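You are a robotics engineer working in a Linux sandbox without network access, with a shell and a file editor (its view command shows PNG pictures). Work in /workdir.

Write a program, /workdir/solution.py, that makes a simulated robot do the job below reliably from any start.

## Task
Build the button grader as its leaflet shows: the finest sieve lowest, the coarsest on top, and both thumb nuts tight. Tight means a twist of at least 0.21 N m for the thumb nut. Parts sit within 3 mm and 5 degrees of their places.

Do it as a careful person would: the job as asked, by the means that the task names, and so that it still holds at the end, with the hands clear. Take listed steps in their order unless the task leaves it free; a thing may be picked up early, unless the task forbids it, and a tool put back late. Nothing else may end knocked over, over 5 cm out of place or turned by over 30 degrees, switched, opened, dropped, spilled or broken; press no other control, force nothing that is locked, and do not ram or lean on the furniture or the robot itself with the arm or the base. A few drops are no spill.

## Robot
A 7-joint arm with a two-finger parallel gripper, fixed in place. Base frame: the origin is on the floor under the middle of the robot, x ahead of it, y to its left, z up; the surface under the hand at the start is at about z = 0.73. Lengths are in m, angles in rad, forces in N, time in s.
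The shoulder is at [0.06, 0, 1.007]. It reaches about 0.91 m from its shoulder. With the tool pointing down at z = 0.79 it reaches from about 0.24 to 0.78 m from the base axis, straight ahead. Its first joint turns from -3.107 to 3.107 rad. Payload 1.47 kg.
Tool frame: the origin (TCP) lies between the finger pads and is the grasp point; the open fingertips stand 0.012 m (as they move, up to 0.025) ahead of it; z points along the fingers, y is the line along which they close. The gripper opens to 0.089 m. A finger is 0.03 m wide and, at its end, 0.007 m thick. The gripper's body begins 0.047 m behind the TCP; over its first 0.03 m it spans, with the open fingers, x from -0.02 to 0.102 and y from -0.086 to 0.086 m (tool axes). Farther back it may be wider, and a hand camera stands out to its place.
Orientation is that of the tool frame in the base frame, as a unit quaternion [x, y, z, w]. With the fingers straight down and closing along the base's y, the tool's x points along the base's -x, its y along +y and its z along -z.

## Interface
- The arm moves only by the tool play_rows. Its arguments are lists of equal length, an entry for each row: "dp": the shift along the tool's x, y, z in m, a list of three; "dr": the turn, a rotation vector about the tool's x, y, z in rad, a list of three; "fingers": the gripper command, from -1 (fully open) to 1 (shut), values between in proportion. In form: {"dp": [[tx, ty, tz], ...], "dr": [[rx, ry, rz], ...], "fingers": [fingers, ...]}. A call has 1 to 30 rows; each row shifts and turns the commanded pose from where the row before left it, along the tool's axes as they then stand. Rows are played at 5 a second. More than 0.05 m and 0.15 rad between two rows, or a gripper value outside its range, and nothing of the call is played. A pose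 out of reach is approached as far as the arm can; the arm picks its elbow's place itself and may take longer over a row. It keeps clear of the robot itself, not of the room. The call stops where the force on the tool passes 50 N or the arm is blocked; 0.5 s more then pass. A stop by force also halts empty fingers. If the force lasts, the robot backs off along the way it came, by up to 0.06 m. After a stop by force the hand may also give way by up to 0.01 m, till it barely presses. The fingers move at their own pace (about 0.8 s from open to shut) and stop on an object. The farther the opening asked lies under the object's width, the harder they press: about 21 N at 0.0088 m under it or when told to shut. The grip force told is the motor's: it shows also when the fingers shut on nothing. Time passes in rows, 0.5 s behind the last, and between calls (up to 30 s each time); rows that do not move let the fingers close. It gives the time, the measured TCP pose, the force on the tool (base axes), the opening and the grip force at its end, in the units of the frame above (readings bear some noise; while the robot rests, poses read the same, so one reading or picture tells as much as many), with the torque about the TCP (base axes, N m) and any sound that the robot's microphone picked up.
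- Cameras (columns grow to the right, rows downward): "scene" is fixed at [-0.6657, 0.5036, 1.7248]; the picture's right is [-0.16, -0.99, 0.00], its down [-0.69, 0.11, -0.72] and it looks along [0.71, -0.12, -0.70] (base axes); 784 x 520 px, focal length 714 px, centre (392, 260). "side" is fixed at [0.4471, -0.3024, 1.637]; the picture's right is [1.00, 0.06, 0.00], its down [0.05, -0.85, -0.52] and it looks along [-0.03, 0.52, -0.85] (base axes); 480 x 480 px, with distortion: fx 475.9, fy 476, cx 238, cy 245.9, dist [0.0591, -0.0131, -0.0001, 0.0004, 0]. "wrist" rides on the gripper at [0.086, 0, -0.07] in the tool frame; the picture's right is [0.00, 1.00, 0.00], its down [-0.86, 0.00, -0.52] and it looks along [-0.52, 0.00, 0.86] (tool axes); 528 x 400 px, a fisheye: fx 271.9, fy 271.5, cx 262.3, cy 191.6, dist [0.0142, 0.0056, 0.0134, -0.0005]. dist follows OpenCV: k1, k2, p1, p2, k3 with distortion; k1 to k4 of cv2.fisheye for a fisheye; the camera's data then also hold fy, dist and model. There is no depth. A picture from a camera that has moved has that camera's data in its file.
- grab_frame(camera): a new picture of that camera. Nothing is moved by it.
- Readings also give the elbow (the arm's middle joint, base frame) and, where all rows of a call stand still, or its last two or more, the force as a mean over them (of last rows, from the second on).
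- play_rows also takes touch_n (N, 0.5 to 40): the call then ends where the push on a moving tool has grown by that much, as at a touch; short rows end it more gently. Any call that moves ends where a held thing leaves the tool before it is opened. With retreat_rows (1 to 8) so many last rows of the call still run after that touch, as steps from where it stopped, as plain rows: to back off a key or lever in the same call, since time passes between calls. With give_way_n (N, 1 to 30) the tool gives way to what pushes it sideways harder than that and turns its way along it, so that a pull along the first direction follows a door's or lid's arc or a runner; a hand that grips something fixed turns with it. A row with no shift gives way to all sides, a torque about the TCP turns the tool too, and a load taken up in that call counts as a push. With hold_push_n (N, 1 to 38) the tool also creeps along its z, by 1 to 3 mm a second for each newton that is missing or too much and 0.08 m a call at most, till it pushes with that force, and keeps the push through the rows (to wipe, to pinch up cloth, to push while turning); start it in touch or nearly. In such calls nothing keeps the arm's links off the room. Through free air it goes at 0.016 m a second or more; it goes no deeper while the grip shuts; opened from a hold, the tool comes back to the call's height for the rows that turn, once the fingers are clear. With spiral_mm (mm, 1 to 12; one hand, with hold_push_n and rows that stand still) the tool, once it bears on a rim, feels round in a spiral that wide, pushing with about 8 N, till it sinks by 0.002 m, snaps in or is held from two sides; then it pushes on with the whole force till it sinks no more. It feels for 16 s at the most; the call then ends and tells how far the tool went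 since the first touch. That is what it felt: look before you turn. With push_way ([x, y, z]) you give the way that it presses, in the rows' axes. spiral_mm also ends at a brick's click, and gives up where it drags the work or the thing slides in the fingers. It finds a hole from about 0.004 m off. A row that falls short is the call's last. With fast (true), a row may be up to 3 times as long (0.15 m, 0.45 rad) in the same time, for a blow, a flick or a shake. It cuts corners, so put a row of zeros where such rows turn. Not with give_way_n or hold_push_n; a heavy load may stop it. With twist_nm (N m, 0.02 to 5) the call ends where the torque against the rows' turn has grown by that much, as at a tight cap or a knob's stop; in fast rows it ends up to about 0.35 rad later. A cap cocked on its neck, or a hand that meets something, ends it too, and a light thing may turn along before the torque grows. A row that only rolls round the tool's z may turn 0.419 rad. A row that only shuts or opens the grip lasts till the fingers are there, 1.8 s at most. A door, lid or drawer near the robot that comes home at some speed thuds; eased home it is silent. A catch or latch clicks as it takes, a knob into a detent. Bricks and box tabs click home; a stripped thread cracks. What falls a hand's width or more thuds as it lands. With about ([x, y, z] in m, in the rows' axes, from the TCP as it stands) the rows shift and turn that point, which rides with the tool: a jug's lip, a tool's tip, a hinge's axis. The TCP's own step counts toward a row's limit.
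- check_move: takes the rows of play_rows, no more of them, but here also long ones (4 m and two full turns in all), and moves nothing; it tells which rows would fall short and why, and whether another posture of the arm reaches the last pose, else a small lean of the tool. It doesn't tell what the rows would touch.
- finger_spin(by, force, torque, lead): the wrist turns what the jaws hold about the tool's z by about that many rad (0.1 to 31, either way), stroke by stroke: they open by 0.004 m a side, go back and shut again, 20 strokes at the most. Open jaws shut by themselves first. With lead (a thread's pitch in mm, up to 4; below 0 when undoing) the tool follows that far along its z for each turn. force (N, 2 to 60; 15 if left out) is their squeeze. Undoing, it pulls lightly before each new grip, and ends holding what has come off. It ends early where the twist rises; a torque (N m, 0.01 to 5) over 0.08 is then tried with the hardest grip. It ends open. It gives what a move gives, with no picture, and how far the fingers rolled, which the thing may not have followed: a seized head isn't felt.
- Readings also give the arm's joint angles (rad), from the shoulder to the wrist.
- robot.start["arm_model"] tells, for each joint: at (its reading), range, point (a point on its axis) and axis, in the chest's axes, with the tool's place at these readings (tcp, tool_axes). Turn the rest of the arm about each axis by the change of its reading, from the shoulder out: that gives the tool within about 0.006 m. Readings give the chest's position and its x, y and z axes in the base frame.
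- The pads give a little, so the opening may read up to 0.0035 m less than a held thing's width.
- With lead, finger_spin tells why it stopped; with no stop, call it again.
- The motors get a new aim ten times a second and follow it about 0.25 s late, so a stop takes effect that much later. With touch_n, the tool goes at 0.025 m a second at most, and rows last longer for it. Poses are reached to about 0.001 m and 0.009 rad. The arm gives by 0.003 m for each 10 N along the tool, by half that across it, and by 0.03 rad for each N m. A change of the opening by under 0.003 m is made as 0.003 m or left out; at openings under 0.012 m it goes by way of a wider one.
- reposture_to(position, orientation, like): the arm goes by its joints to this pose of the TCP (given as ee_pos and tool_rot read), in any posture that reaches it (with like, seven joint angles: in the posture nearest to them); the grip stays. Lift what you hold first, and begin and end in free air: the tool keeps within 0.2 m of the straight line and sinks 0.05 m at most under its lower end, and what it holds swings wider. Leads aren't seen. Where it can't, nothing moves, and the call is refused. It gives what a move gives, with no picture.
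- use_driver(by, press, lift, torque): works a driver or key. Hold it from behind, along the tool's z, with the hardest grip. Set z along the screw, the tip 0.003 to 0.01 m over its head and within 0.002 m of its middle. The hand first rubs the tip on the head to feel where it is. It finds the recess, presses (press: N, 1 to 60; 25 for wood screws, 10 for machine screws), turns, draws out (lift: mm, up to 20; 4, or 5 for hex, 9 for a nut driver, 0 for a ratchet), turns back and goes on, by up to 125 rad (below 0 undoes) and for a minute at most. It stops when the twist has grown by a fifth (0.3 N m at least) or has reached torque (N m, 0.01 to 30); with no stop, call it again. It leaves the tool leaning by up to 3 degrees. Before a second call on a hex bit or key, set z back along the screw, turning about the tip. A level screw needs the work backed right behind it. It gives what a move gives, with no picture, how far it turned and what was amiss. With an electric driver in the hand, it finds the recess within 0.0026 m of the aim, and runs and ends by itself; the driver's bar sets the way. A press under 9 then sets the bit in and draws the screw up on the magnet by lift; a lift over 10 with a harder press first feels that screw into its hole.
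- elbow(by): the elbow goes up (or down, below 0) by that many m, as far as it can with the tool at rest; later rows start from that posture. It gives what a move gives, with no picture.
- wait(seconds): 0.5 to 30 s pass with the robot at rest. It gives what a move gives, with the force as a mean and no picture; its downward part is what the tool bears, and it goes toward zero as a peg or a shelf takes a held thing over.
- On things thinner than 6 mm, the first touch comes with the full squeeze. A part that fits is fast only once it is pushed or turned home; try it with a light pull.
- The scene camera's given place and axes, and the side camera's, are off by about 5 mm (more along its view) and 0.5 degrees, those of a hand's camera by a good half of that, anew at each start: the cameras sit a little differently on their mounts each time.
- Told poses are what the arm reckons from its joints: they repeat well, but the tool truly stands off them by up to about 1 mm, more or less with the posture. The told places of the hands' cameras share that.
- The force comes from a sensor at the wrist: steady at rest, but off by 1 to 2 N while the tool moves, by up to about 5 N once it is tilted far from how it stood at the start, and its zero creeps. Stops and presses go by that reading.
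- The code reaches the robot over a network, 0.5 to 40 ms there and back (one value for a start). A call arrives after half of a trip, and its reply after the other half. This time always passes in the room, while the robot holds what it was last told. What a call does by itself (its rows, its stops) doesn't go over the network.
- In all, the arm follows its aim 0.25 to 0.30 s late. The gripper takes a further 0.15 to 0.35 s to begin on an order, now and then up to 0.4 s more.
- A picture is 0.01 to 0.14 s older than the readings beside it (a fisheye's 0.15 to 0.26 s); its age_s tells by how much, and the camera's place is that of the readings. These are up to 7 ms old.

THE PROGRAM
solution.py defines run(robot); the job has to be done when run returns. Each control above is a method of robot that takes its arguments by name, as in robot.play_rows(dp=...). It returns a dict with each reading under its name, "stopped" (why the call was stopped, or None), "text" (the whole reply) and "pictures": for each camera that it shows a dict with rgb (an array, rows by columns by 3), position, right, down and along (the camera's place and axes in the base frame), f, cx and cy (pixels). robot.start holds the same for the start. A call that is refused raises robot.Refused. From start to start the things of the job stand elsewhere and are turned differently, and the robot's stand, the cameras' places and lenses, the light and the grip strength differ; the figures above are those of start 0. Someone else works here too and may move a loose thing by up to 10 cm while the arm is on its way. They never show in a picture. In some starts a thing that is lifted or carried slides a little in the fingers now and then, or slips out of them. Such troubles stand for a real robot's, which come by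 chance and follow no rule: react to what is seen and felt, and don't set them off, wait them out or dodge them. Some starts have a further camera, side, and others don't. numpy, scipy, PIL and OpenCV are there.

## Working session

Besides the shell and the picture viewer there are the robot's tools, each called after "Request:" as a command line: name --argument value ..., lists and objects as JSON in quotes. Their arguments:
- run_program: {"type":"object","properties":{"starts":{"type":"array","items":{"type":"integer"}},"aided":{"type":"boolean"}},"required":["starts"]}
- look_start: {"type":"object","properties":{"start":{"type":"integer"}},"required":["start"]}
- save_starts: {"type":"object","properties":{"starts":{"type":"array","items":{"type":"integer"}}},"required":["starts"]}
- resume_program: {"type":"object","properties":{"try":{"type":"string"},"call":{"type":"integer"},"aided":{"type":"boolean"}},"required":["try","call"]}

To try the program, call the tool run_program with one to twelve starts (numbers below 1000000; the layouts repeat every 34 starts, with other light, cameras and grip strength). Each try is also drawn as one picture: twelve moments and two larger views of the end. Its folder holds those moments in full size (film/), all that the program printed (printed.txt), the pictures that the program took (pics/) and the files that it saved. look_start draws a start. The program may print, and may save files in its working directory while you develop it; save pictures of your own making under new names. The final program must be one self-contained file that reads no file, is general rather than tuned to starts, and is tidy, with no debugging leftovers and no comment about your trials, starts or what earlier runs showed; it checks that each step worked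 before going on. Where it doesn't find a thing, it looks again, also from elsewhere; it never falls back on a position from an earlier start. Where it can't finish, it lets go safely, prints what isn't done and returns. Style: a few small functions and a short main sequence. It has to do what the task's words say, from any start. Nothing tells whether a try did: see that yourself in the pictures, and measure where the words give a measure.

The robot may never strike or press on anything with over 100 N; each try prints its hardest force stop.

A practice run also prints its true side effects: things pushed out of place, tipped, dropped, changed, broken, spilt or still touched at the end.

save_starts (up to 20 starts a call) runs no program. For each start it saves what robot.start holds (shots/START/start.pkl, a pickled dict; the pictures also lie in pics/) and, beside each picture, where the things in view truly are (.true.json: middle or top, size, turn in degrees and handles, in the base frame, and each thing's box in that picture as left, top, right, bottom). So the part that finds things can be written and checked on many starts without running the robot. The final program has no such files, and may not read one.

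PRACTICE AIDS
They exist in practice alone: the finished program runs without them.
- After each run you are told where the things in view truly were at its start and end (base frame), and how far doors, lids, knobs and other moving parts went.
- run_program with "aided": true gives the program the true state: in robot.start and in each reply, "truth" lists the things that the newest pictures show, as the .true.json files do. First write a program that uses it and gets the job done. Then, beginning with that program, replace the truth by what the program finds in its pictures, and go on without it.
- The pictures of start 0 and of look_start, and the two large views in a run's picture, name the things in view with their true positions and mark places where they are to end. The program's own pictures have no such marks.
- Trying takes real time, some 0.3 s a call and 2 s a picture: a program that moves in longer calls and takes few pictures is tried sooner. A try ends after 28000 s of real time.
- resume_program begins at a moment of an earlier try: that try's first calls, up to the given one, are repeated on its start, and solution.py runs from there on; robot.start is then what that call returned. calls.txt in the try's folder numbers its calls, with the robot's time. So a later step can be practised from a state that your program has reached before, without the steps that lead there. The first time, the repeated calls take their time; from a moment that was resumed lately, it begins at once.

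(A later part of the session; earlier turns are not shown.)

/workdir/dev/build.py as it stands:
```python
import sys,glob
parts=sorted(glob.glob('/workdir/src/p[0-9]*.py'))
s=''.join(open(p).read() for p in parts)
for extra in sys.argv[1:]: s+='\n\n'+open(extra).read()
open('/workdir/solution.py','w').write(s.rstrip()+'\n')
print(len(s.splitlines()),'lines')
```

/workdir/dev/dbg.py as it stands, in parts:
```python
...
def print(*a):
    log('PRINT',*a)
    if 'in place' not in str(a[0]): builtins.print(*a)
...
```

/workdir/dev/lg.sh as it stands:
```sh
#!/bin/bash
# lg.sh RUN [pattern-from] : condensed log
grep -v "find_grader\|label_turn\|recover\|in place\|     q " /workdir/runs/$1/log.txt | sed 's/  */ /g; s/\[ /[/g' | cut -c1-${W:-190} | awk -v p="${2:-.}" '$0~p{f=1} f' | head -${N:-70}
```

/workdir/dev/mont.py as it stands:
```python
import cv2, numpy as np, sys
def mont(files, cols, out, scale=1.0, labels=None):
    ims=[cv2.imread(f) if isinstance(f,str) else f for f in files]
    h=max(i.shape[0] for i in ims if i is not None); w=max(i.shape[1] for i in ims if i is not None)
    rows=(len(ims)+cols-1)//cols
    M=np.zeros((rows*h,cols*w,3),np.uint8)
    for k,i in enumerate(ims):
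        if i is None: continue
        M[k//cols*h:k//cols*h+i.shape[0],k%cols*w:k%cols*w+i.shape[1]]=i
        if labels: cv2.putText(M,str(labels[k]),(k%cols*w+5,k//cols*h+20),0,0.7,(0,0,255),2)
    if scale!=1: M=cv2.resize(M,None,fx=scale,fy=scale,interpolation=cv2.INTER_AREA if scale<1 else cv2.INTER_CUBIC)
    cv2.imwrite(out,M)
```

```bash
cd /workdir; cat src/p6_handle.py
```

```text
# ---------------------------------------------------------------- taking and placing

THREAD = 7.3 * MM  # a thumb nut's way from the start of its thread to the collar
HOME = 2.5 * MM  # a part that stops lower than this over its seat has gone home
TIGHT = 0.21  # N m
PADS = pose(0.018 * Z)  # where shut fingers hold a thing, in the tool frame
WIDTH = {SIEVE: 5.4 * MM, PAN: 5.4 * MM, COVER: 31 * MM, BAR: 26 * MM, COLLAR: 22 * MM, NUT: 29.5 * MM}


def grasps(shape):
    """Grips on a part, and the hand's pose while the fingers close: a ring tips up into a hand that leans to reach it."""
    if shape in (SIEVE, PAN):
        point, choices = (0, -47.3, -2), (TURNS, [0, 180], [0, 10, 18, 26], [0], [0], [0])
    elif shape is COVER:
        point, choices = (0, 0, 0), (TURNS, [0], [0], np.arange(-36, 37, 12), [0], [0, -3])
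    elif shape is BAR:
        point, choices = (0, 0, -4), ([0, np.pi], [0], [0], [0], [0, -20, 20], [0, -3])
    else:
        point, choices = (0, 0, 3 * (shape is NUT)), (TURNS, [0], [0], np.arange(-170, 180, 10), [-8, -4, 0, 4, 8], [-1, 1, 3, 5, 8])
    turn, flip, lean, pitch, aside, depth = grid(*choices).T
    if shape is COVER:
        depth -= np.maximum(15 * abs(np.sin(pitch * DEG)) - 3, 0)
    tips = spin(turn) @ pose(np.multiply(point, MM))
    hand = tool(flip * DEG, pitch * DEG) @ pose(np.stack([-aside * MM, 0 * aside, depth * MM - fingertip(WIDTH[shape])], 1))
    return tips @ hand, tips @ spin(lean * DEG, X) @ hand


def pad_contact(shape, grips):
    """The share of a small part's widest flank that lies on the finger pads."""
    x, _, z = np.moveaxis(moved(inv(grips), np.outer(np.linspace(*shape.tubes[0, 2:4], 15), Z)), -1, 0)
    return ((abs(x) < 13.5 * MM) & (z < fingertip(WIDTH[shape]) - MM)).mean(-1)


def standing(shape, grips):
    """To put a part down: the hand's lean, the part's tilt at that, the TCP's height, and how far the part then falls."""
    wanted = np.arctan2(-grips[..., 2, 0], -grips[..., 2, 2])
    lean = np.clip(wanted, -60 * DEG, 25 * DEG)
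    spheres = hand_spheres(WIDTH[shape] + 0.01)
    part = -moved(tool(0, lean) @ inv(grips), shape.points)[..., 2].min(-1)
    hand = MM - (moved(tool(0, lean), spheres[:, :3])[..., 2] - spheres[:, 3]).min(-1)
    return lean, abs(wanted - lean), np.maximum(part, hand), np.maximum(hand - part, 0)


def square(shape, grips):
    """Whether a part sits straight and deep enough in the fingers to go on the grader."""
    return (tilt(grips) > 165 * DEG) & (moved(inv(grips), shape.points)[..., 2].min(-1) < fingertip(WIDTH[shape]) - 4 * MM)


def approach(part):
    """How far in front of its seat the part stops for a look; rings go between the posts, and the bar would hide them."""
    return [0.125, 0] if part.shape in (PAN, SIEVE, COVER) else [0.085] if part.shape is BAR else [0]


def seat_turns(bench, part, grip, margin=7 * MM):
    """The turns about the part's axis at which the hand can put it on the grader, best first."""
    turns = TURNS[:1] if part.keyed else TURNS[::12] if part.shape is BAR else TURNS
    hands = bench.base.pose @ part.seat @ spin(turns) @ grip
    spheres, above = hand_spheres(WIDTH[part.shape] + 0.02), lifted(hands, part.entry + 0.02)
    room = np.minimum(bench.clearance(above, spheres, [part]), bench.clearance(lifted(hands, 0.015), spheres, [part]))
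    front = pose(-approach(part)[0] * bench.base.pose[:3, 1]) @ above
    good = reachable(np.array([hands, above, front])).all(0) & (room > margin) & square(part.shape, grip)
    good &= part.label_seen or not part.keyed
    behind = at(inv(bench.base.pose) @ hands)[:, 1] / 0.05
    return turns[good][np.argsort((abs(attitude(hands)[1]) / 3 + behind)[good])]


def plan_grasp(bench, part):
    """Grasps that are free and in reach, best first, as (grip, hand, opening); one that can't go on the grader stands it up."""
    shape, (grips, closing) = part.shape, grasps(part.shape)
    hands = part.pose @ closing
    if shape is COLLAR:
        grips, hands = np.vstack([grips, grips]), np.vstack([hands, part.pose @ spin(np.pi, Y) @ closing])
    contact = pad_contact(shape, grips) if shape.size < 0.03 else np.ones(len(grips))
    good = (tilt(hands) > 115 * DEG) & (contact > 0.45) & reachable(hands) & reachable(lifted(hands, 0.05))
    grips, hands, contact = grips[good], hands[good], contact[good]
    _, askew, _, fall = standing(shape, grips)
    cost = (np.pi - tilt(hands)) * 2 + abs(attitude(hands)[1]) * 0.3 - 3 * contact + askew * 5 + fall * 600
    cost += 10 * ~square(shape, grips) + (np.pi - tilt(grips)) + 40 * abs(at(inv(grips))[:, 0]) + RANDOM.uniform(0, part.tries / 4, len(cost))
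    options = []
    for slack in 0.02, 0.007:
        opening = WIDTH[shape] + slack
        spheres = np.vstack([hand_spheres(opening), hand_spheres(WIDTH[shape])[:30]])
        gap = bench.clearance(hands, spheres, [part])
        room = bench.clearance(hands @ pose(-0.015 * Z), spheres, [part])
        total = cost + 2 * ramp(gap, 3 * MM, MM) + 2 * ramp(room, 15 * MM, 3 * MM) + 1.5 * (slack < 0.01)
        options += [(total[k], grips[k], hands[k], opening) for k in np.flatnonzero((gap > 1.2 * MM) & (room > 3 * MM))]
    options = sorted(options, key=lambda option: option[0])[:100]
    if part.keyed:
        options.sort(key=lambda option: not len(seat_turns(bench, part, option[1], 13 * MM)))
    return [option[1:] for option in options]


def close_on(bench, part, options):
    """Goes to the part, checks that it is still there, and shuts the fingers on it."""
    arm = bench.arm
    arm.grip(WIDTH[part.shape] + 0.03)
    grip, hand, opening = options[travel(bench, [hand @ pose(-0.055 * Z) for _, hand, _ in options])]
    pictures, screens, spread = [arm.picture()], bench.screens([part]), np.array([2 * MM, 2 * MM, 0.5 * MM, 0, 0, 0])
    found = search(part.shape, part.colour, [part.pose], spread, pictures, screens, rounds=6, coarse=2.0)
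    if quality(part.shape, part.colour, found, pictures, screens) < 0.7 * CLEAR[part.shape]:
        raise Trouble("it has moved")
    shift = pose(at(polish([(part.shape, ALONE)], found, spread / 4, pictures, screens)) - at(part.pose))
    hand, part.pose = shift @ hand, shift @ part.pose
    arm.grip(opening)
    if not arm.move(hand @ pose(-0.025 * Z), 0.015) or not arm.move(hand, 0.005, touch_n=5):
        if norm(at(arm.hand) - at(hand)) > 3 * MM:
            raise Trouble("the fingers met something")
    missed = pose(at(arm.hand) - at(hand))
    arm.grip(0)
    bench.held, bench.grip = part, grip @ pose((inv(hand) @ missed @ hand)[:3, 3] * [1, 0, 1])
    if not holding(bench):
        part.not_at.append(at(part.pose))
        raise Trouble("the fingers didn't get it")


def holding(bench):
    return bench.held is not None and bench.arm.fingers == 1 and abs(bench.arm.opening - WIDTH[bench.held.shape]) < 3.5 * MM


def measure_grip(bench, picture):
    """Where the held part sits in the fingers now; it may have slid along them or downward."""
    part, shape, pads = bench.held, bench.held.shape, bench.arm.hand @ PADS
    if not holding(bench):
        raise Trouble("it slipped out of the fingers")
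    offset = inv(bench.grip @ PADS)
    spread = np.array([1.5 if shape.size > 0.03 else 0.3, 0.7, 1, 0.3 / shape.size, 1 / shape.size, 0.3 / shape.size]) * MM
    slides = pose(np.multiply.outer(np.arange(-2, 19, 1.5) * MM, [pads[:3, 2], -Z]).reshape(-1, 3)) @ pads
    found = search(shape, part.colour, slides, spread, [picture], (), 9, 2.0, offset)
    if quality(shape, part.colour, found @ offset, [picture]) < 0.7 * CLEAR[shape]:
        raise Trouble("it sits askew in the fingers")
    found = polish([(shape, offset)], found, spread / 2, [picture]) @ offset
    if part.keyed:
        found = found @ spin(mesh_turn(found, [picture]))
    bench.grip = inv(found) @ bench.arm.hand


def pick(bench, part, options):
    arm = bench.arm
    part.misses += 1
    close_on(bench, part, options)
    arm.ease(lifted(arm.aim, 0.04 + (part.entry if on_stud(bench, part) else 0)))
    measure_grip(bench, arm.picture())
    part.misses = 0


def let_go(bench):
    """Opens the fingers a little and draws the hand back."""
    arm, part = bench.arm, bench.held
    if part:
        part.pose, bench.held = arm.hand @ inv(bench.grip), None
        arm.grip(WIDTH[part.shape] + 0.014)
    arm.move(arm.aim @ pose(-0.015 * Z), 0.008)
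    arm.move(lifted(arm.aim, 0.04), 0.02)


def set_down(bench):
    """Stands the held part on a free spot of the board, as upright as the hand can lean."""
    arm, part = bench.arm, bench.held
    lean, _, height, _ = standing(part.shape, bench.grip)
    spots = bench.board.pose @ pose(grid(np.arange(-0.36, 0.37, 0.03), np.arange(-0.09, 0.1, 0.03), [BOARD.boxes[0, 3]]))
    room = bench.room(at(spots) + 0.008 * Z)
    spots, room = (values[room > part.shape.size + 0.015] for values in (spots, room))
    number, turn = grid(np.arange(len(spots)), TURNS).T
    number, hands = number.astype(int), tool(turn, lean)
    middle = at(hands @ inv(bench.grip)) * [1, 1, 0]
    hands = pose(at(spots)[number] - middle + Z * height) @ hands
    cost = norm(at(hands) - at(arm.aim), axis=1) * 3 + abs(attitude(hands)[1]) / 2 + 4 * ramp(room[number] - part.shape.size, 0.06, 0.015)
    cost += 10 * ramp(norm(at(hands) - SHOULDER, axis=1), 0.65, 0.75)
    good = reachable(hands) & (bench.clearance(hands, bench.load(), [bench.board]) > 8 * MM)
    hands = hands[good][np.argsort(cost[good])]
    hand = hands[travel(bench, lifted(hands, 0.025))]
    arm.move(lifted(hand, -6 * MM), 0.004, touch_n=3)
    let_go(bench)


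def hemmed_in(bench, part):
    """Whether the part has come to lie beside the grader or another thing."""
    beside = norm(at(inv(bench.base.pose) @ part.pose)[:2]) > 0.055 and part.pose[2, 3] < TABLE + 0.08
    return beside and bench.room(moved(part.pose, part.shape.points), [part]).min() < 0.05


def slides(bench, part):
    """Level ways that bring the part no nearer to anything, and end on the board; those that gain most room first."""
    ways = np.linspace(0, [far * way for far in np.arange(0.04, 0.23, 0.03) for way in spin(TURNS)[:, :3, 0]], 12, axis=1)
    room = bench.room(moved(part.pose, part.shape.points[::2]) + ways[:, :, None], [part]).min(2)
    inside = (abs(moved(inv(bench.board.pose), at(part.pose) + ways[:, -1]))[:, :2] < BOARD.boxes[0, :2] - 0.04).all(1)
    merit = np.minimum(room[:, -1], 0.07) - 0.1 * norm(ways[:, -1], axis=1) + 3 * np.minimum(room.min(1) - np.minimum(room[:, 0], 0), 0)
    return ways[inside][np.argsort(-merit[inside])]


def draw_out(bench, part):
    """Sets the shut fingers on the middle of a part that is hemmed in, and slides it into the open."""
    arm, spheres = bench.arm, hand_spheres(0)
    turn, lean = grid(TURNS, np.arange(-50, 31, 10) * DEG).T
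    hands = tool(turn, lean, at(part.pose)) @ pose(np.outer(np.sign(lean), -0.015 * X) - fingertip(0) * Z)
    hands = hands[np.argsort(abs(lean) + abs(attitude(hands)[1]) / 6)]
    part.misses = 0
    arm.grip(0)
    for way in slides(bench, part)[:20]:
        course = pose([*way, 0.03 * Z, 0.06 * Z])[:, None] @ hands
        good = (reachable(course) & (bench.clearance(course, spheres, [part, bench.board]) > 5 * MM)).all(0)
        if good.any():
            hand = hands[good][travel(bench, lifted(hands[good], 0.06))]
            arm.move(lifted(hand, -0.012), 0.004, touch_n=3)
            arm.play(pose(np.linspace(0, way[-1], 30)) @ arm.aim, touch_n=15, hold_push_n=5, push_way=(-Z @ hand[:3, :3]).tolist())
            arm.aim, part.pose = arm.hand, pose(way[-1]) @ part.pose
            return arm.move(lifted(arm.aim, 0.07), 0.02)
    raise Trouble("there is no room to take it")


def lower(bench, part, turn):
    """Lowers the held part onto its seat by touch; where it lands on a rim, it is tried a little to each side."""
    arm, start = bench.arm, THREAD if part.shape is NUT else 0
    seat, rim = lifted(bench.base.pose @ part.seat @ spin(turn), start), part.entry - start
    ways = [(seat @ spin(angle * DEG))[:3, 0] * far for far in (1.3 * MM, 2.6 * MM) for angle in (0, 180, 60, 240, 120, 300)]

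    def left():
        return (arm.hand - seat @ bench.grip)[2, 3]

    for shift in [0 * X, *ways]:
        arm.trim(pose(shift + (rim + 4 * MM) * Z) @ seat @ bench.grip)
        arm.play([arm.aim] * 2)
        calm = arm.rub()
        arm.move(lifted(arm.aim, -left() - 3 * MM), 0.003, touch_n=3)
        if holding(bench) and left() > rim - 3 * MM and part.shape is BAR:
            arm.press(3, 30, wiggle=3 * MM)
        elif holding(bench) and left() > rim - 3 * MM and part.shape in (COLLAR, NUT):
            arm.press(4, 2, spiral_mm=4)
        for count in range(25 if part.shape in (BAR, COLLAR) else 2):
            if holding(bench) and HOME < left() < rim - 3 * MM:
                arm.peck(left() + 3 * MM, calm) if part.shape in (BAR, COLLAR) else arm.press(6 + 4 * count, 20)
        if left() > HOME or not holding(bench):
            measure_grip(bench, arm.picture())
        if left() <= HOME:
            return
        arm.move(lifted(arm.aim, rim + 4 * MM - left()), 0.005)
    raise Trouble("it doesn't go onto its seat")


def put_on(bench, part, turn):
    """Brings the held part over its seat and lowers it."""
    arm = bench.arm
    for front, care in zip(approach(part), [{}, {"touch_n": 6}]):
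        travel(bench, [bench.base.pose @ pose([0, -front, part.entry + 0.014]) @ part.seat @ spin(turn) @ bench.grip], **care)
        picture = arm.picture()
        measure_grip(bench, picture)
        find_grader(bench, [picture])
    lower(bench, part, turn)


def tighten(bench):
    """Takes the held nut squarely from above, spins it down, gives it a last firm turn and proves that it holds the twist."""
    arm, nut = bench.arm, at(bench.arm.hand @ inv(bench.grip))
    bench.grip = tool(attitude(arm.aim)[1] + bearing(at(arm.aim)) - np.pi, 0, Z * 0.0205)
    start = pose(nut) @ bench.grip
    arm.grip(WIDTH[NUT] + 0.012)
    arm.trim(start)
    for _ in range(8):
        arm.spin(by=25, torque=1.4 * TIGHT, lead=1.25)
        if arm.state["stopped"] or start[2, 3] - arm.hand[2, 3] > THREAD + 4 * MM:
            break
    arm.spin(by=3, torque=1.7 * TIGHT)
    arm.spin(by=3, torque=1.2 * TIGHT, lead=1.25)
    if "torque" not in (arm.state["stopped"] or ""):
        raise Trouble(arm.state["stopped"] or "it turns without getting tight")


def on_stud(bench, part):
    """Whether the part is threaded on its stud, however far down."""
    off = at(inv(bench.base.pose @ part.seat) @ part.pose)
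    return part.shape in (BAR, COLLAR, NUT) and norm(off[:2]) < 5 * MM and off[2] < part.entry - 3 * MM and tilt(part.pose) < 30 * DEG


def seated(bench, part):
    off = inv(bench.base.pose @ part.seat) @ part.pose
    turned = part.keyed and not (part.label_seen and abs(np.arctan2(off[1, 0], off[0, 0])) < 4 * DEG)
    if part.shape in (BAR, COLLAR, NUT):
        return on_stud(bench, part) and abs(off[2, 3]) < 3.5 * MM
    return norm(at(off)[:2]) < 2.7 * MM and abs(off[2, 3]) < 2.7 * MM and tilt(off) < 2.5 * DEG and not turned


def confirm(bench, part):
    """One more picture, with the hand drawn back, shows whether the part has stayed where the fingers left it."""
    pictures, screens, spread = [bench.arm.picture()], bench.screens([part]), freedom(part.shape, 2 * MM)
    if on_stud(bench, part):
        part.pose, spread = level(part.pose), spread * [1, 1, 0, 0, 0, 1]
    found = search(part.shape, part.colour, [part.pose], spread, pictures, screens, 8, 2.0)
    found = polish([(part.shape, ALONE)], found, spread / 2, pictures, screens)
    part.pose = found @ spin(mesh_turn(found, pictures)) if part.keyed else found
    find_grader(bench, pictures)
    return quality(part.shape, part.colour, part.pose, pictures, screens) > 0.7 * CLEAR[part.shape] and seated(bench, part)


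def recover(bench, part):
    """Frees the hand: a part that it still holds is put down on the board, or else right below. A lost part is sought afresh."""
    arm = bench.arm
    if holding(bench):
        try:
            return set_down(bench)
        except Trouble:
            if holding(bench):
                arm.move(lifted(arm.aim, -0.3), 0.005, touch_n=4)
    if bench.held or arm.aim[2, 3] < 0.85:
        let_go(bench)
    if part.pose is not None and part.shape is not BAR and not on_stud(bench, part):
        part.pose = None


def attempt(bench, part):
    """One go at a part; tells whether it is on its seat afterwards."""
    locate(bench, part)
    if part.shape is not NUT and seated(bench, part):
        return True
    options = plan_grasp(bench, part)
    if (not options or part.misses > 1) and hemmed_in(bench, part):
        draw_out(bench, part)
        survey(bench, overview(bench))
        return False
    if part.shape is NUT and on_stud(bench, part):
        close_on(bench, part, options)
    else:
        pick(bench, part, options)
        turns = seat_turns(bench, part, bench.grip)
        if not len(turns):
            set_down(bench)
            return False
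        put_on(bench, part, turns[0])
    if part.shape is NUT:
        tighten(bench)
    let_go(bench)
    return confirm(bench, part)


def install(bench, part):
    for part.tries in range(12):
        try:
            if attempt(bench, part):
                part.placed = True
                return
        except Trouble as trouble:
            print(f"{part.name}: {trouble}")
            recover(bench, part)
    raise Lost("it can't be brought to its seat")


def run(robot):
    bench = Bench(robot)
    try:
        get_bearings(bench)
        for part in bench.parts:
            install(bench, part)
            print(f"{part.name}: in place")
    except (Trouble, Lost) as reason:
        print(f"Stopped, as {reason}. Not done:", ", ".join(part.name for part in bench.parts if not part.placed))
    bench.arm.move(lifted(bench.arm.aim, max(1.06 - bench.arm.aim[2, 3], 0.01)))
```

```bash
cd /workdir; ls runs | tail -12; ls runs/051* | head -20
```

```text
045_start228
046_start218
047_start221
048_start222
049_start221
050_start222
051_start240
051_start241
051_start243
051_start244
051_start246
051_start249
runs/051_start240:
calls.txt
film
film.png
log.txt
pics
printed.txt
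shots.pkl
solution.py

runs/051_start241:
calls.txt
film
film.png
log.txt
pics
printed.txt
shots.pkl
solution.py
```

```bash
cd /workdir/dev; for s in 246 249 241; do echo == $s; N=22 W=200 ./lg.sh 051_start$s "catch pan"; done
```

```text
== 246
 catch pan at [738.7 215.6 757.6] tilt 4.5 yaw -1.0 | err [-0.3 -0.4 4.6] ttilt 0 tyaw -45.0
 blue sieve at [263.4 465.4 754. ] tilt 0.9 yaw 0.1 | err [0.4 -1.6 1. ] ttilt 0 tyaw 145.0
 green sieve at [644.6 310.5 753. ] tilt 0.8 yaw -0.0 | err [1.6 -0.5 0. ] ttilt 0 tyaw -45.0
 yellow sieve at [287.2 665.2 768. ] tilt 10.3 yaw 0.4 | err [1.2 -2.8 15. ] ttilt 0 tyaw -45.0
 orange sieve at [526.6 185.7 755.3] tilt 1.6 yaw 0.0 | err [1.6 -0.3 2.3] ttilt 0 tyaw -19.0
 red sieve at [381.6 571.8 754.4] tilt 0.9 yaw -0.2 | err [-0.4 -1.2 1.4] ttilt 0 tyaw -45.0
 cover at [104.5 565.3 755.3] tilt 2.0 yaw 0.4 | err [0.5 -0.7 2.3] ttilt 0 tyaw -5.0
 clamp bar at [385.2 313.8 758.9] tilt 0.3 yaw -44.7 | err [0.2 -1.2 0.9] ttilt 0 tyaw -45.0
 right collar at [758.2 50.2 750. ] tilt 0.0 yaw 0.0 | err [0.2 -0.8 12. ] ttilt 0 tyaw 9.0
 left collar at [588.5 110.1 750. ] tilt 0.0 yaw 0.0 | err [-2.5 -2.9 3. ] ttilt 0 tyaw -91.0
 right thumb nut at [775.8 128. 750. ] tilt 0.0 yaw 0.0 | err [2.8 -1. 1. ] ttilt 0 tyaw 82.0
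 left thumb nut at [634.5 35.9 750. ] tilt 0.0 yaw 0.0 | err [1.5 -1.1 1. ] ttilt 0 tyaw -6.0
[c34 p11 cpu40] examine catch pan at [738.6 214.8 753. ] tilt 0.0 yaw 0.0 | err [-0.4 -1.2 0. ] ttilt 0 tyaw -45.0
[c41 p12 cpu40] play 5 stop: None pos [738.9 167.4 776.6] F [0.1 0. 0.1] Mz 0.000 w 25.2 t 96.0 
[c42 p12 cpu40] close_on catch pan at [738.9 214.7 753.9] tilt 0.2 yaw -0.2 | err [-0.1 -1.3 0.9] ttilt 0 tyaw -45.0 part-in-hand [-0.2 -47.3 22.5] lean 0.0 w 5.5 hand lean 0
[c44 p13 cpu40] measure_grip TROUBLE it sits askew in the fingers
[c44 p13 cpu40] PRINT catch pan: it sits askew in the fingers
[c47 p13 cpu41] play 3 stop: row 8: TOUCH pos [648.8 134.2 778.2] F [0. 0. 0.3] Mz 0.000 w 5.5 t 105.5 
[c50 p13 cpu41] set_down 
[c56 p15 cpu44] examine catch pan at [673.5 174.7 753. ] tilt 0.0 yaw 90.0 | err [0.5 -1.3 0. ] ttilt 0 tyaw -75.0
[c63 p16 cpu45] play 5 stop: None pos [684.1 129.9 775.4] F [-0.4 0.2 -0.3] Mz -0.010 w 24.7 t 130.8 
[c64 p16 cpu45] close_on catch pan at [672.2 175.7 754. ] tilt 0.4 yaw 90.1 | err [-0.8 -0.3 1. ] ttilt 0 tyaw -75.0 part-in-hand [0.5 -47.3 21.4] lean 0.0 w 5.5 hand lean 0
== 249
 catch pan at [687. -63.3 742.1] tilt 28.0 yaw -3.2 | err [-3. -7.3 -9.9] ttilt 10 tyaw -43.0
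 blue sieve at [302.5 408.7 751.3] tilt 2.4 yaw 0.2 | err [0.5 0.7 -1.7] ttilt 0 tyaw 141.0
 green sieve at [681.4 276.4 750.7] tilt 1.0 yaw -0.0 | err [2.4 0.4 -2.3] ttilt 0 tyaw -45.0
 yellow sieve at [322.8 633.9 754.9] tilt 0.9 yaw 0.0 | err [0.8 0.9 1.9] ttilt 0 tyaw -45.0
 orange sieve at [518.5 128.8 753.6] tilt 1.5 yaw 0.0 | err [1.5 0.8 0.6] ttilt 0 tyaw 5.0
 red sieve at [417.9 539. 751.8] tilt 3.0 yaw 0.3 | err [0.9 2. -1.2] ttilt 0 tyaw -45.0
 cover at [183.6 549.6 753.9] tilt 1.5 yaw -0.1 | err [0.6 1.6 0.9] ttilt 0 tyaw 62.0
 clamp bar at [421.4 280.8 757.1] tilt 0.1 yaw -45.0 | err [0.4 1.8 -0.9] ttilt 0 tyaw -45.0
 right collar at [760.9 42.9 750. ] tilt 0.0 yaw 0.0 | err [1.9 -2.1 3. ] ttilt 0 tyaw 16.0
 left collar at [824.8 265.6 750. ] tilt 0.0 yaw 0.0 | err [-1.2 1.6 8. ] ttilt 30 tyaw -162.0
 right thumb nut at [709.7 62.4 750. ] tilt 0.0 yaw 0.0 | err [3.7 -0.6 1. ] ttilt 0 tyaw 118.0
 left thumb nut at [651.5 156.2 750. ] tilt 0.0 yaw 0.0 | err [2.5 0.2 1. ] ttilt 0 tyaw 52.0
[c30 p9 cpu34] repo stop: None pos [290.8 549.9 1034.6] F [0.5 0.6 0.2] Mz 0.010 w 88.8 t 71.1 
[c34 p10 cpu34] repo stop: None pos [633.1 -123.2 861.2] F [0.1 0.1 -0.1] Mz 0.000 w 88.8 t 79.0 
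[c37 p11 cpu39] examine catch pan at [690.8 -56.6 752.4] tilt 10.1 yaw -47.5 | err [0.8 -0.6 0.4] ttilt 10 tyaw -43.0
[c44 p12 cpu39] play 5 stop: None pos [658.6 -21.6 782.4] F [0.3 0.1 0.1] Mz 0.000 w 25.5 t 100.8 
[c45 p12 cpu39] close_on TROUBLE the fingers didn't get it
[c45 p12 cpu39] PRINT catch pan: the fingers didn't get it
[c55 p14 cpu39] repo stop: None pos [491.9 350. 1033.7] F [0.4 0.6 0.2] Mz -0.010 w 18.9 t 114.0 
[c56 p14 cpu39] repo stop: None pos [491.9 350. 1033.7] F [0.4 0.5 0.1] Mz -0.010 w 18.9 t 115.3 
[c57 p14 cpu39] repo stop: None pos [491.9 350. 1033.7] F [0.3 0.5 0.2] Mz -0.010 w 18.9 t 116.6 
[c60 p15 cpu54] survey 
== 241
 catch pan at [780.1 163.3 750.3] tilt 10.5 yaw -0.2 | err [-0.9 -0.7 -1.7] ttilt 10 tyaw -100.0
 blue sieve at [234.5 331.8 753.5] tilt 1.6 yaw 0.2 | err [0.5 -1.2 0.5] ttilt 0 tyaw 131.0
 green sieve at [608.9 204.7 754.3] tilt 0.8 yaw -0.2 | err [0.9 -0.3 1.3] ttilt 0 tyaw -45.0
 yellow sieve at [251.4 560.5 755.9] tilt 1.3 yaw 0.4 | err [0.4 -1.5 2.9] ttilt 0 tyaw -45.0
 orange sieve at [506.6 102.8 755.8] tilt 1.5 yaw -0.0 | err [0.6 -0.2 2.8] ttilt 0 tyaw -45.0
 red sieve at [346.7 465.9 754. ] tilt 0.5 yaw 0.1 | err [0.7 -1.1 1. ] ttilt 0 tyaw -45.0
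 cover at [126.7 427. 754.7] tilt 2.2 yaw -0.0 | err [0.7 -0. 1.7] ttilt 0 tyaw 78.0
 clamp bar at [350.4 208.4 759.7] tilt 0.1 yaw -44.9 | err [0.4 -0.6 1.7] ttilt 0 tyaw -45.0
 right collar at [690. 73.3 750. ] tilt 0.0 yaw 0.0 | err [1. -0.7 3. ] ttilt 0 tyaw 87.0
 left collar at [771.4 -4.3 750. ] tilt 0.0 yaw 0.0 | err [-0.6 1.7 12. ] ttilt 0 tyaw -167.0
 right thumb nut at [584.1 -15.2 750. ] tilt 0.0 yaw 0.0 | err [1.1 -0.2 1. ] ttilt 0 tyaw -98.0
 left thumb nut at [739.5 48.7 750. ] tilt 0.0 yaw 0.0 | err [1.5 -0.3 1. ] ttilt 0 tyaw 119.0
[c31 p9 cpu36] repo stop: None pos [218. 478.3 1034.9] F [-0.6 -0.3 0.1] Mz -0.010 w 88.9 t 73.9 
[c36 p10 cpu36] repo stop: None pos [726.7 103.8 866.8] F [-0.4 0. 0.1] Mz 0.000 w 88.9 t 85.2 
[c39 p11 cpu39] examine TROUBLE it isn't where it was seen
[c39 p11 cpu39] PRINT catch pan: it isn't where it was seen; looking again
[c46 p13 cpu39] repo stop: None pos [427.9 262.3 1027. ] F [-0.4 -0.2 -0.1] Mz -0.010 w 88.9 t 102.6 
[c49 p14 cpu54] survey 
 catch pan at [782.4 163.9 745.6] tilt 14.2 yaw -0.1 | err [1.4 -0.1 -6.4] ttilt 10 tyaw -100.0
 blue sieve at [234.3 332.3 753.4] tilt 1.2 yaw 0.9 | err [0.3 -0.7 0.4] ttilt 0 tyaw 131.0
 green sieve at [608.4 204.5 754. ] tilt 1.6 yaw -0.9 | err [0.4 -0.5 1. ] ttilt 0 tyaw -45.0
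 yellow sieve at [251.6 561.3 753.7] tilt 0.8 yaw 0.2 | err [0.6 -0.7 0.7] ttilt 0 tyaw -45.0
```

```bash
cd /workdir/dev; python build.py; cp ../solution.py solution_v052.py; python -c "import ast;ast.parse(open('/workdir/solution.py').read())"; grep -n "open(\|pickle\|truth" ../solution.py; python -m pyflakes ../solution.py 2>&1 | head
```

```text
1267 lines
python3.13: No module named pyflakes
```

```bash
cd /workdir/dev; N=24 W=200 ./lg.sh 051_start249 "c60 p15" | grep -i "pan"; echo; N=24 W=200 ./lg.sh 051_start241 "c49 p14" | grep -i pan; grep -n "  q " ../runs/051_start241/log.txt | head -8; grep -n "  q " ../runs/051_start246/log.txt | head -8; ls ../runs/051_start241/pics | head -20; cat tv.py | head -30
```

```text
 catch pan at [757.9 -92.1 750.1] tilt 29.8 yaw -0.2 | err [1.9 0.9 6.1] ttilt 0 tyaw -39.0
[c68 p17 cpu58] examine catch pan at [757.4 -93.2 744. ] tilt 0.0 yaw 0.1 | err [1.4 -0.2 0. ] ttilt 0 tyaw -39.0
[c77 p18 cpu58] close_on catch pan at [758. -93. 744.9] tilt 0.2 yaw 0.2 | err [2. -0. 0.9] ttilt 0 tyaw -39.0 part-in-hand [-0.4 47.3 22.2] lean 0.0 w 5.6 hand lean 0
[c79 p19 cpu58] measure_grip catch pan at [758.7 -93.3 784.3] tilt 0.5 yaw 0.9 | err [1.7 -0.3 0.3] ttilt 0 tyaw -38.0 part-in-hand [0. 47.7 22.4] lean 0.4 w 5.6
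[c82 p20 cpu59] measure_grip catch pan at [443. 301.6 789.2] tilt 0.1 yaw 134.8 | err [1. 0.6 1.2] ttilt 0 tyaw 96.0 part-in-hand [-0.4 47.4 21.8] lean 0.3 w 5.6
[c85 p21 cpu60] measure_grip catch pan at [534.3 389.4 789.2] tilt 0.3 yaw 135.0 | err [0.3 0.4 1.2] ttilt 0 tyaw 96.0 part-in-hand [-0.8 47.7 22.3] lean 0.3 w 5.6
[c93 p22 cpu62] confirm catch pan True off [-0.2 0. 1.2 -0.2 0.7 -179.8] at [531.2 389.5 770.2] tilt 0.4 yaw 135.2 | err [1.2 0.5 1.2] ttilt 0 tyaw 97.0

 catch pan at [782.4 163.9 745.6] tilt 14.2 yaw -0.1 | err [1.4 -0.1 -6.4] ttilt 10 tyaw -100.0
[c58 p16 cpu58] examine catch pan at [780.5 164.8 752.3] tilt 9.9 yaw 44.1 | err [-0.5 0.8 0.3] ttilt 10 tyaw -100.0
[c67 p17 cpu59] close_on catch pan at [781.4 165.1 760.9] tilt 0.3 yaw 44.4 | err [0.4 1.1 8.9] ttilt 10 tyaw -100.0 part-in-hand [0.1 -47.3 22.8] lean 0.0 w 5.1 hand lean 0
[c69 p18 cpu59] measure_grip catch pan at [780.7 164.8 800.6] tilt 1.0 yaw 44.5 | err [-0.3 -0.2 0.6] ttilt 1 tyaw -101.0 part-in-hand [0.4 -47.1 23.5] lean 0.9 w 5.1
[c72 p19 cpu60] measure_grip catch pan at [370.3 228.9 789.1] tilt 0.2 yaw 45.3 | err [-0.7 -0.1 0.1] ttilt 1 tyaw -100.0 part-in-hand [-0. -47. 23.8] lean 0.9 w 5.1
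[c75 p20 cpu61] measure_grip catch pan at [460. 320.6 789.4] tilt 0.2 yaw 46.3 | err [-0. -0.4 0.4] ttilt 1 tyaw -100.0 part-in-hand [0.3 -47.3 23.9] lean 0.9 w 5.1
2:[c7 p2 cpu12]      q find_base None 0.60
5:[c30 p9 cpu17]      q calibrate None 0.62
6:[c30 p9 cpu21]      q calibrate None 0.82
8:[c30 p9 cpu22]      q find_grader None 0.57
9:[c30 p9 cpu22]      q find_grader None 0.57
11:[c30 p9 cpu23]      q spot blue 0.51
12:[c30 p9 cpu24]      q spot green 0.50
13:[c30 p9 cpu25]      q spot green 0.12
1:[c6 p2 cpu12]      q find_base None 0.60
3:[c28 p9 cpu17]      q calibrate None 0.62
4:[c28 p9 cpu21]      q calibrate None 0.79
6:[c28 p9 cpu22]      q find_grader None 0.59
7:[c28 p9 cpu22]      q find_grader None 0.59
9:[c28 p9 cpu23]      q spot blue 0.49
10:[c28 p9 cpu24]      q spot green 0.51
11:[c28 p9 cpu25]      q spot yellow 0.53
000_scene.json
000_scene.png
000_side.json
000_side.png
000_wrist.json
000_wrist.png
006_wrist.json
006_wrist.png
008_wrist.json
008_wrist.png
013_wrist.json
013_wrist.png
016_wrist.json
016_wrist.png
020_wrist.json
020_wrist.png
023_wrist.json
023_wrist.png
027_wrist.json
027_wrist.png
import sys,pickle,time,glob,json
exec(open('/workdir/src/p1_base.py').read()); exec(open('/workdir/src/p2_vision.py').read())
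from mont import mont
np.set_printoptions(suppress=True,linewidth=220,precision=2)
def handpose(st): return pose(st['ee_pos'],Rotation.from_quat(st['tool_rot']).as_rotvec())
def shots(run):
    out=[]
    with open(f'/workdir/runs/{run}/shots.pkl','rb') as f:
        while True:
            try: x=pickle.load(f)
            except EOFError: return out
            out+= x if isinstance(x,list) else [x]
def load(run):
    out=[]
    for s in shots(run):
        if 'wrist' not in s['pictures']: continue
        p=Picture(s['pictures']['wrist'],handpose(s['state']),s['state']['width']); p.tag=s.get('tag'); p.truth=s.get('truth',[]); p.raw=s; out.append(p)
    return out
def tpose(x): return pose(x['centre'],Z*x['yaw']*DEG)
def draw(p,items,c=None,half=60,zoom=4,screens=()):
    im=np.clip(p.lens['rgb'][:,:,::-1]*1.25,0,255).astype(np.uint8); o=np.zeros(2)
    im=(im*(0.6+0.4*p.free[...,None])).astype(np.uint8)
    if c is not None:
        o=np.round(p.project(np.array([c]))[0])-half; M=np.float32([[1,0,-o[0]],[0,1,-o[1]]]); im=cv2.warpAffine(im,M,(2*half,2*half))
    im=cv2.resize(im,None,fx=zoom,fy=zoom,interpolation=cv2.INTER_CUBIC)
    for shape,T in items:
        _,uv,n,l=(a[0] for a in p.trace(shape,T[None],screens))
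        for q,k in zip(uv[l>0],n[l>0]):
            q=(q-o+.5)*zoom-.5; t=k[::-1]*[1,-1]*2
            cv2.line(im,tuple(np.int32((q-t)*16)),tuple(np.int32((q+t)*16)),(255,0,255),1,cv2.LINE_AA,4)
```

```bash
cd /workdir/dev; grep -n "q measure \|q measure_grip\|q close_on" ../runs/051_start241/log.txt | head -8; echo; grep -n "q measure \|q measure_grip\|q close_on" ../runs/051_start246/log.txt | head -8; echo; grep -n "q measure \|q measure_grip\|q close_on" ../runs/051_start249/log.txt | head -5; grep -h "q measure white" ../runs/04[345]_*/log.txt ../runs/051*/log.txt | awk '{print $NF}' | sort -n | tr '\n' ' '; ls ../runs/051_start241/pics/*wrist.png | sed -n 10,14p; ls ../runs/051_start246/pics/*wrist.png | sed -n 10,15p; cat mont.py
```

```text
39:[c39 p11 cpu39]      q measure white 0.39
75:[c58 p16 cpu58]      q measure white 0.68
78:[c63 p17 cpu59]      q close_on white 0.65
81:[c69 p18 cpu59]      q measure_grip white 0.63
83:[c72 p19 cpu60]      q measure_grip white 0.69
88:[c75 p20 cpu61]      q measure_grip white 0.63
101:[c90 p23 cpu65]      q measure blue 0.55
112:[c111 p28 cpu66]      q close_on blue 0.54

35:[c34 p11 cpu40]      q measure white 0.66
37:[c38 p12 cpu40]      q close_on white 0.63
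40:[c44 p13 cpu40]      q measure_grip white 0.31
46:[c56 p15 cpu44]      q measure white 0.65
48:[c60 p16 cpu45]      q close_on white 0.68
51:[c66 p17 cpu45]      q measure_grip white 0.62
53:[c69 p18 cpu45]      q measure_grip white 0.63
58:[c72 p19 cpu46]      q measure_grip white 0.61

38:[c37 p11 cpu39]      q measure white 0.61
40:[c41 p12 cpu39]      q close_on white 0.64
78:[c68 p17 cpu58]      q measure white 0.63
81:[c73 p18 cpu58]      q close_on white 0.64
84:[c79 p19 cpu58]      q measure_grip white 0.64
0.39 0.48 0.49 0.51 0.53 0.54 0.54 0.54 0.54 0.56 0.56 0.57 0.57 0.58 0.58 0.59 0.59 0.59 0.59 0.59 0.60 0.60 0.61 0.61 0.61 0.61 0.61 0.62 0.62 0.63 0.63 0.63 0.63 0.63 0.63 0.63 0.63 0.64 0.64 0.64 0.64 0.65 0.65 0.65 0.65 0.65 0.65 0.65 0.66 0.66 0.66 0.66 0.66 0.66 0.66 0.67 0.67 0.67 0.67 0.68 0.68 0.68 0.68 0.68 0.68 0.69 0.69 0.69 0.69 0.69 0.69 0.70 0.70 0.70 0.71 0.71 0.71 0.71 0.71 0.71 0.71 0.71 0.72 0.72 0.72 0.73 0.74 ../runs/051_start241/pics/036_wrist.png
../runs/051_start241/pics/043_wrist.png
../runs/051_start241/pics/048_wrist.png
../runs/051_start241/pics/052_wrist.png
../runs/051_start241/pics/055_wrist.png
../runs/051_start246/pics/034_wrist.png
../runs/051_start246/pics/039_wrist.png
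../runs/051_start246/pics/043_wrist.png
../runs/051_start246/pics/048_wrist.png
../runs/051_start246/pics/055_wrist.png
../runs/051_start246/pics/066_wrist.png
import cv2, numpy as np, sys
def mont(files, cols, out, scale=1.0, labels=None):
    ims=[cv2.imread(f) if isinstance(f,str) else f for f in files]
    h=max(i.shape[0] for i in ims if i is not None); w=max(i.shape[1] for i in ims if i is not None)
    rows=(len(ims)+cols-1)//cols
    M=np.zeros((rows*h,cols*w,3),np.uint8)
    for k,i in enumerate(ims):
        if i is None: continue
        M[k//cols*h:k//cols*h+i.shape[0],k%cols*w:k%cols*w+i.shape[1]]=i
        if labels: cv2.putText(M,str(labels[k]),(k%cols*w+5,k//cols*h+20),0,0.7,(0,0,255),2)
    if scale!=1: M=cv2.resize(M,None,fx=scale,fy=scale,interpolation=cv2.INTER_AREA if scale<1 else cv2.INTER_CUBIC)
    cv2.imwrite(out,M)
```

```bash
cd /workdir/dev; python -c "
from mont import mont
r='/workdir/runs/051_start'
import glob
a=sorted(glob.glob(r+'241/pics/*wrist.png')); b=sorted(glob.glob(r+'246/pics/*wrist.png')); c=sorted(glob.glob(r+'249/pics/*wrist.png'))
print(a[8:12]); print(b[8:13]); print(c[8:14])
mont([a[8],a[9],b[10],b[11],c[10],c[11]],3,'a.png',labels=['241','241','246','246','249','249'])
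"
```

```text
['/workdir/runs/051_start241/pics/031_wrist.png', '/workdir/runs/051_start241/pics/036_wrist.png', '/workdir/runs/051_start241/pics/043_wrist.png', '/workdir/runs/051_start241/pics/048_wrist.png']
['/workdir/runs/051_start246/pics/030_wrist.png', '/workdir/runs/051_start246/pics/034_wrist.png', '/workdir/runs/051_start246/pics/039_wrist.png', '/workdir/runs/051_start246/pics/043_wrist.png', '/workdir/runs/051_start246/pics/048_wrist.png']
['/workdir/runs/051_start249/pics/031_wrist.png', '/workdir/runs/051_start249/pics/035_wrist.png', '/workdir/runs/051_start249/pics/041_wrist.png', '/workdir/runs/051_start249/pics/046_wrist.png', '/workdir/runs/051_start249/pics/052_wrist.png', '/workdir/runs/051_start249/pics/064_wrist.png']
```

View /workdir/dev/a.png

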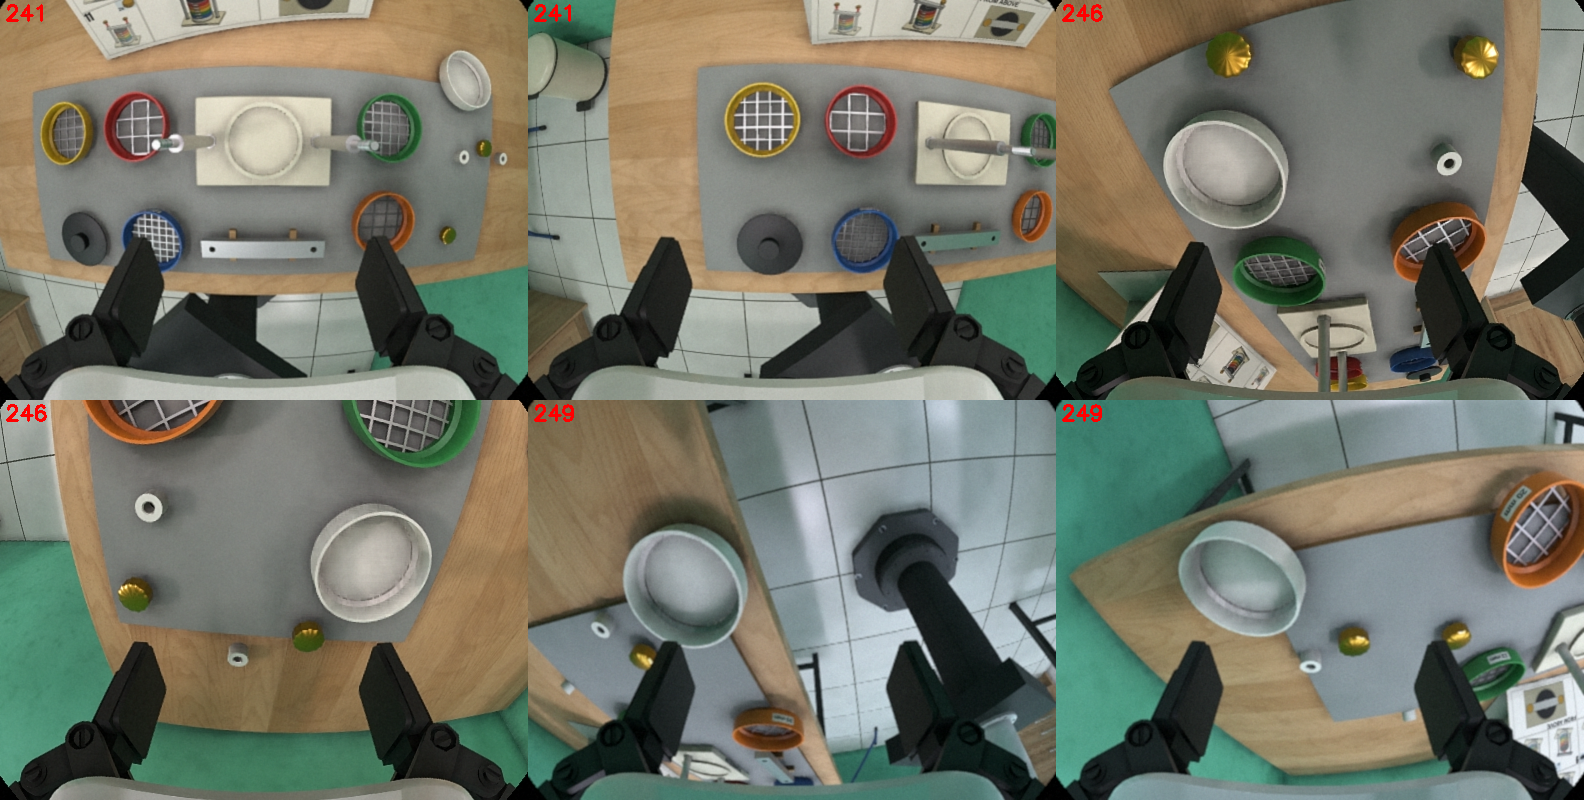

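```bash
cd /workdir/dev; python -c "
from mont import mont
r='/workdir/runs/051_start'
import glob
a=sorted(glob.glob(r+'241/pics/*wrist.png')); b=sorted(glob.glob(r+'246/pics/*wrist.png')); c=sorted(glob.glob(r+'249/pics/*wrist.png'))
mont([a[10],a[11],b[12],b[13],c[12],c[13]],3,'a.png',labels=['241','241','246','246','249','249'])
"
```

```text
(no output)
```

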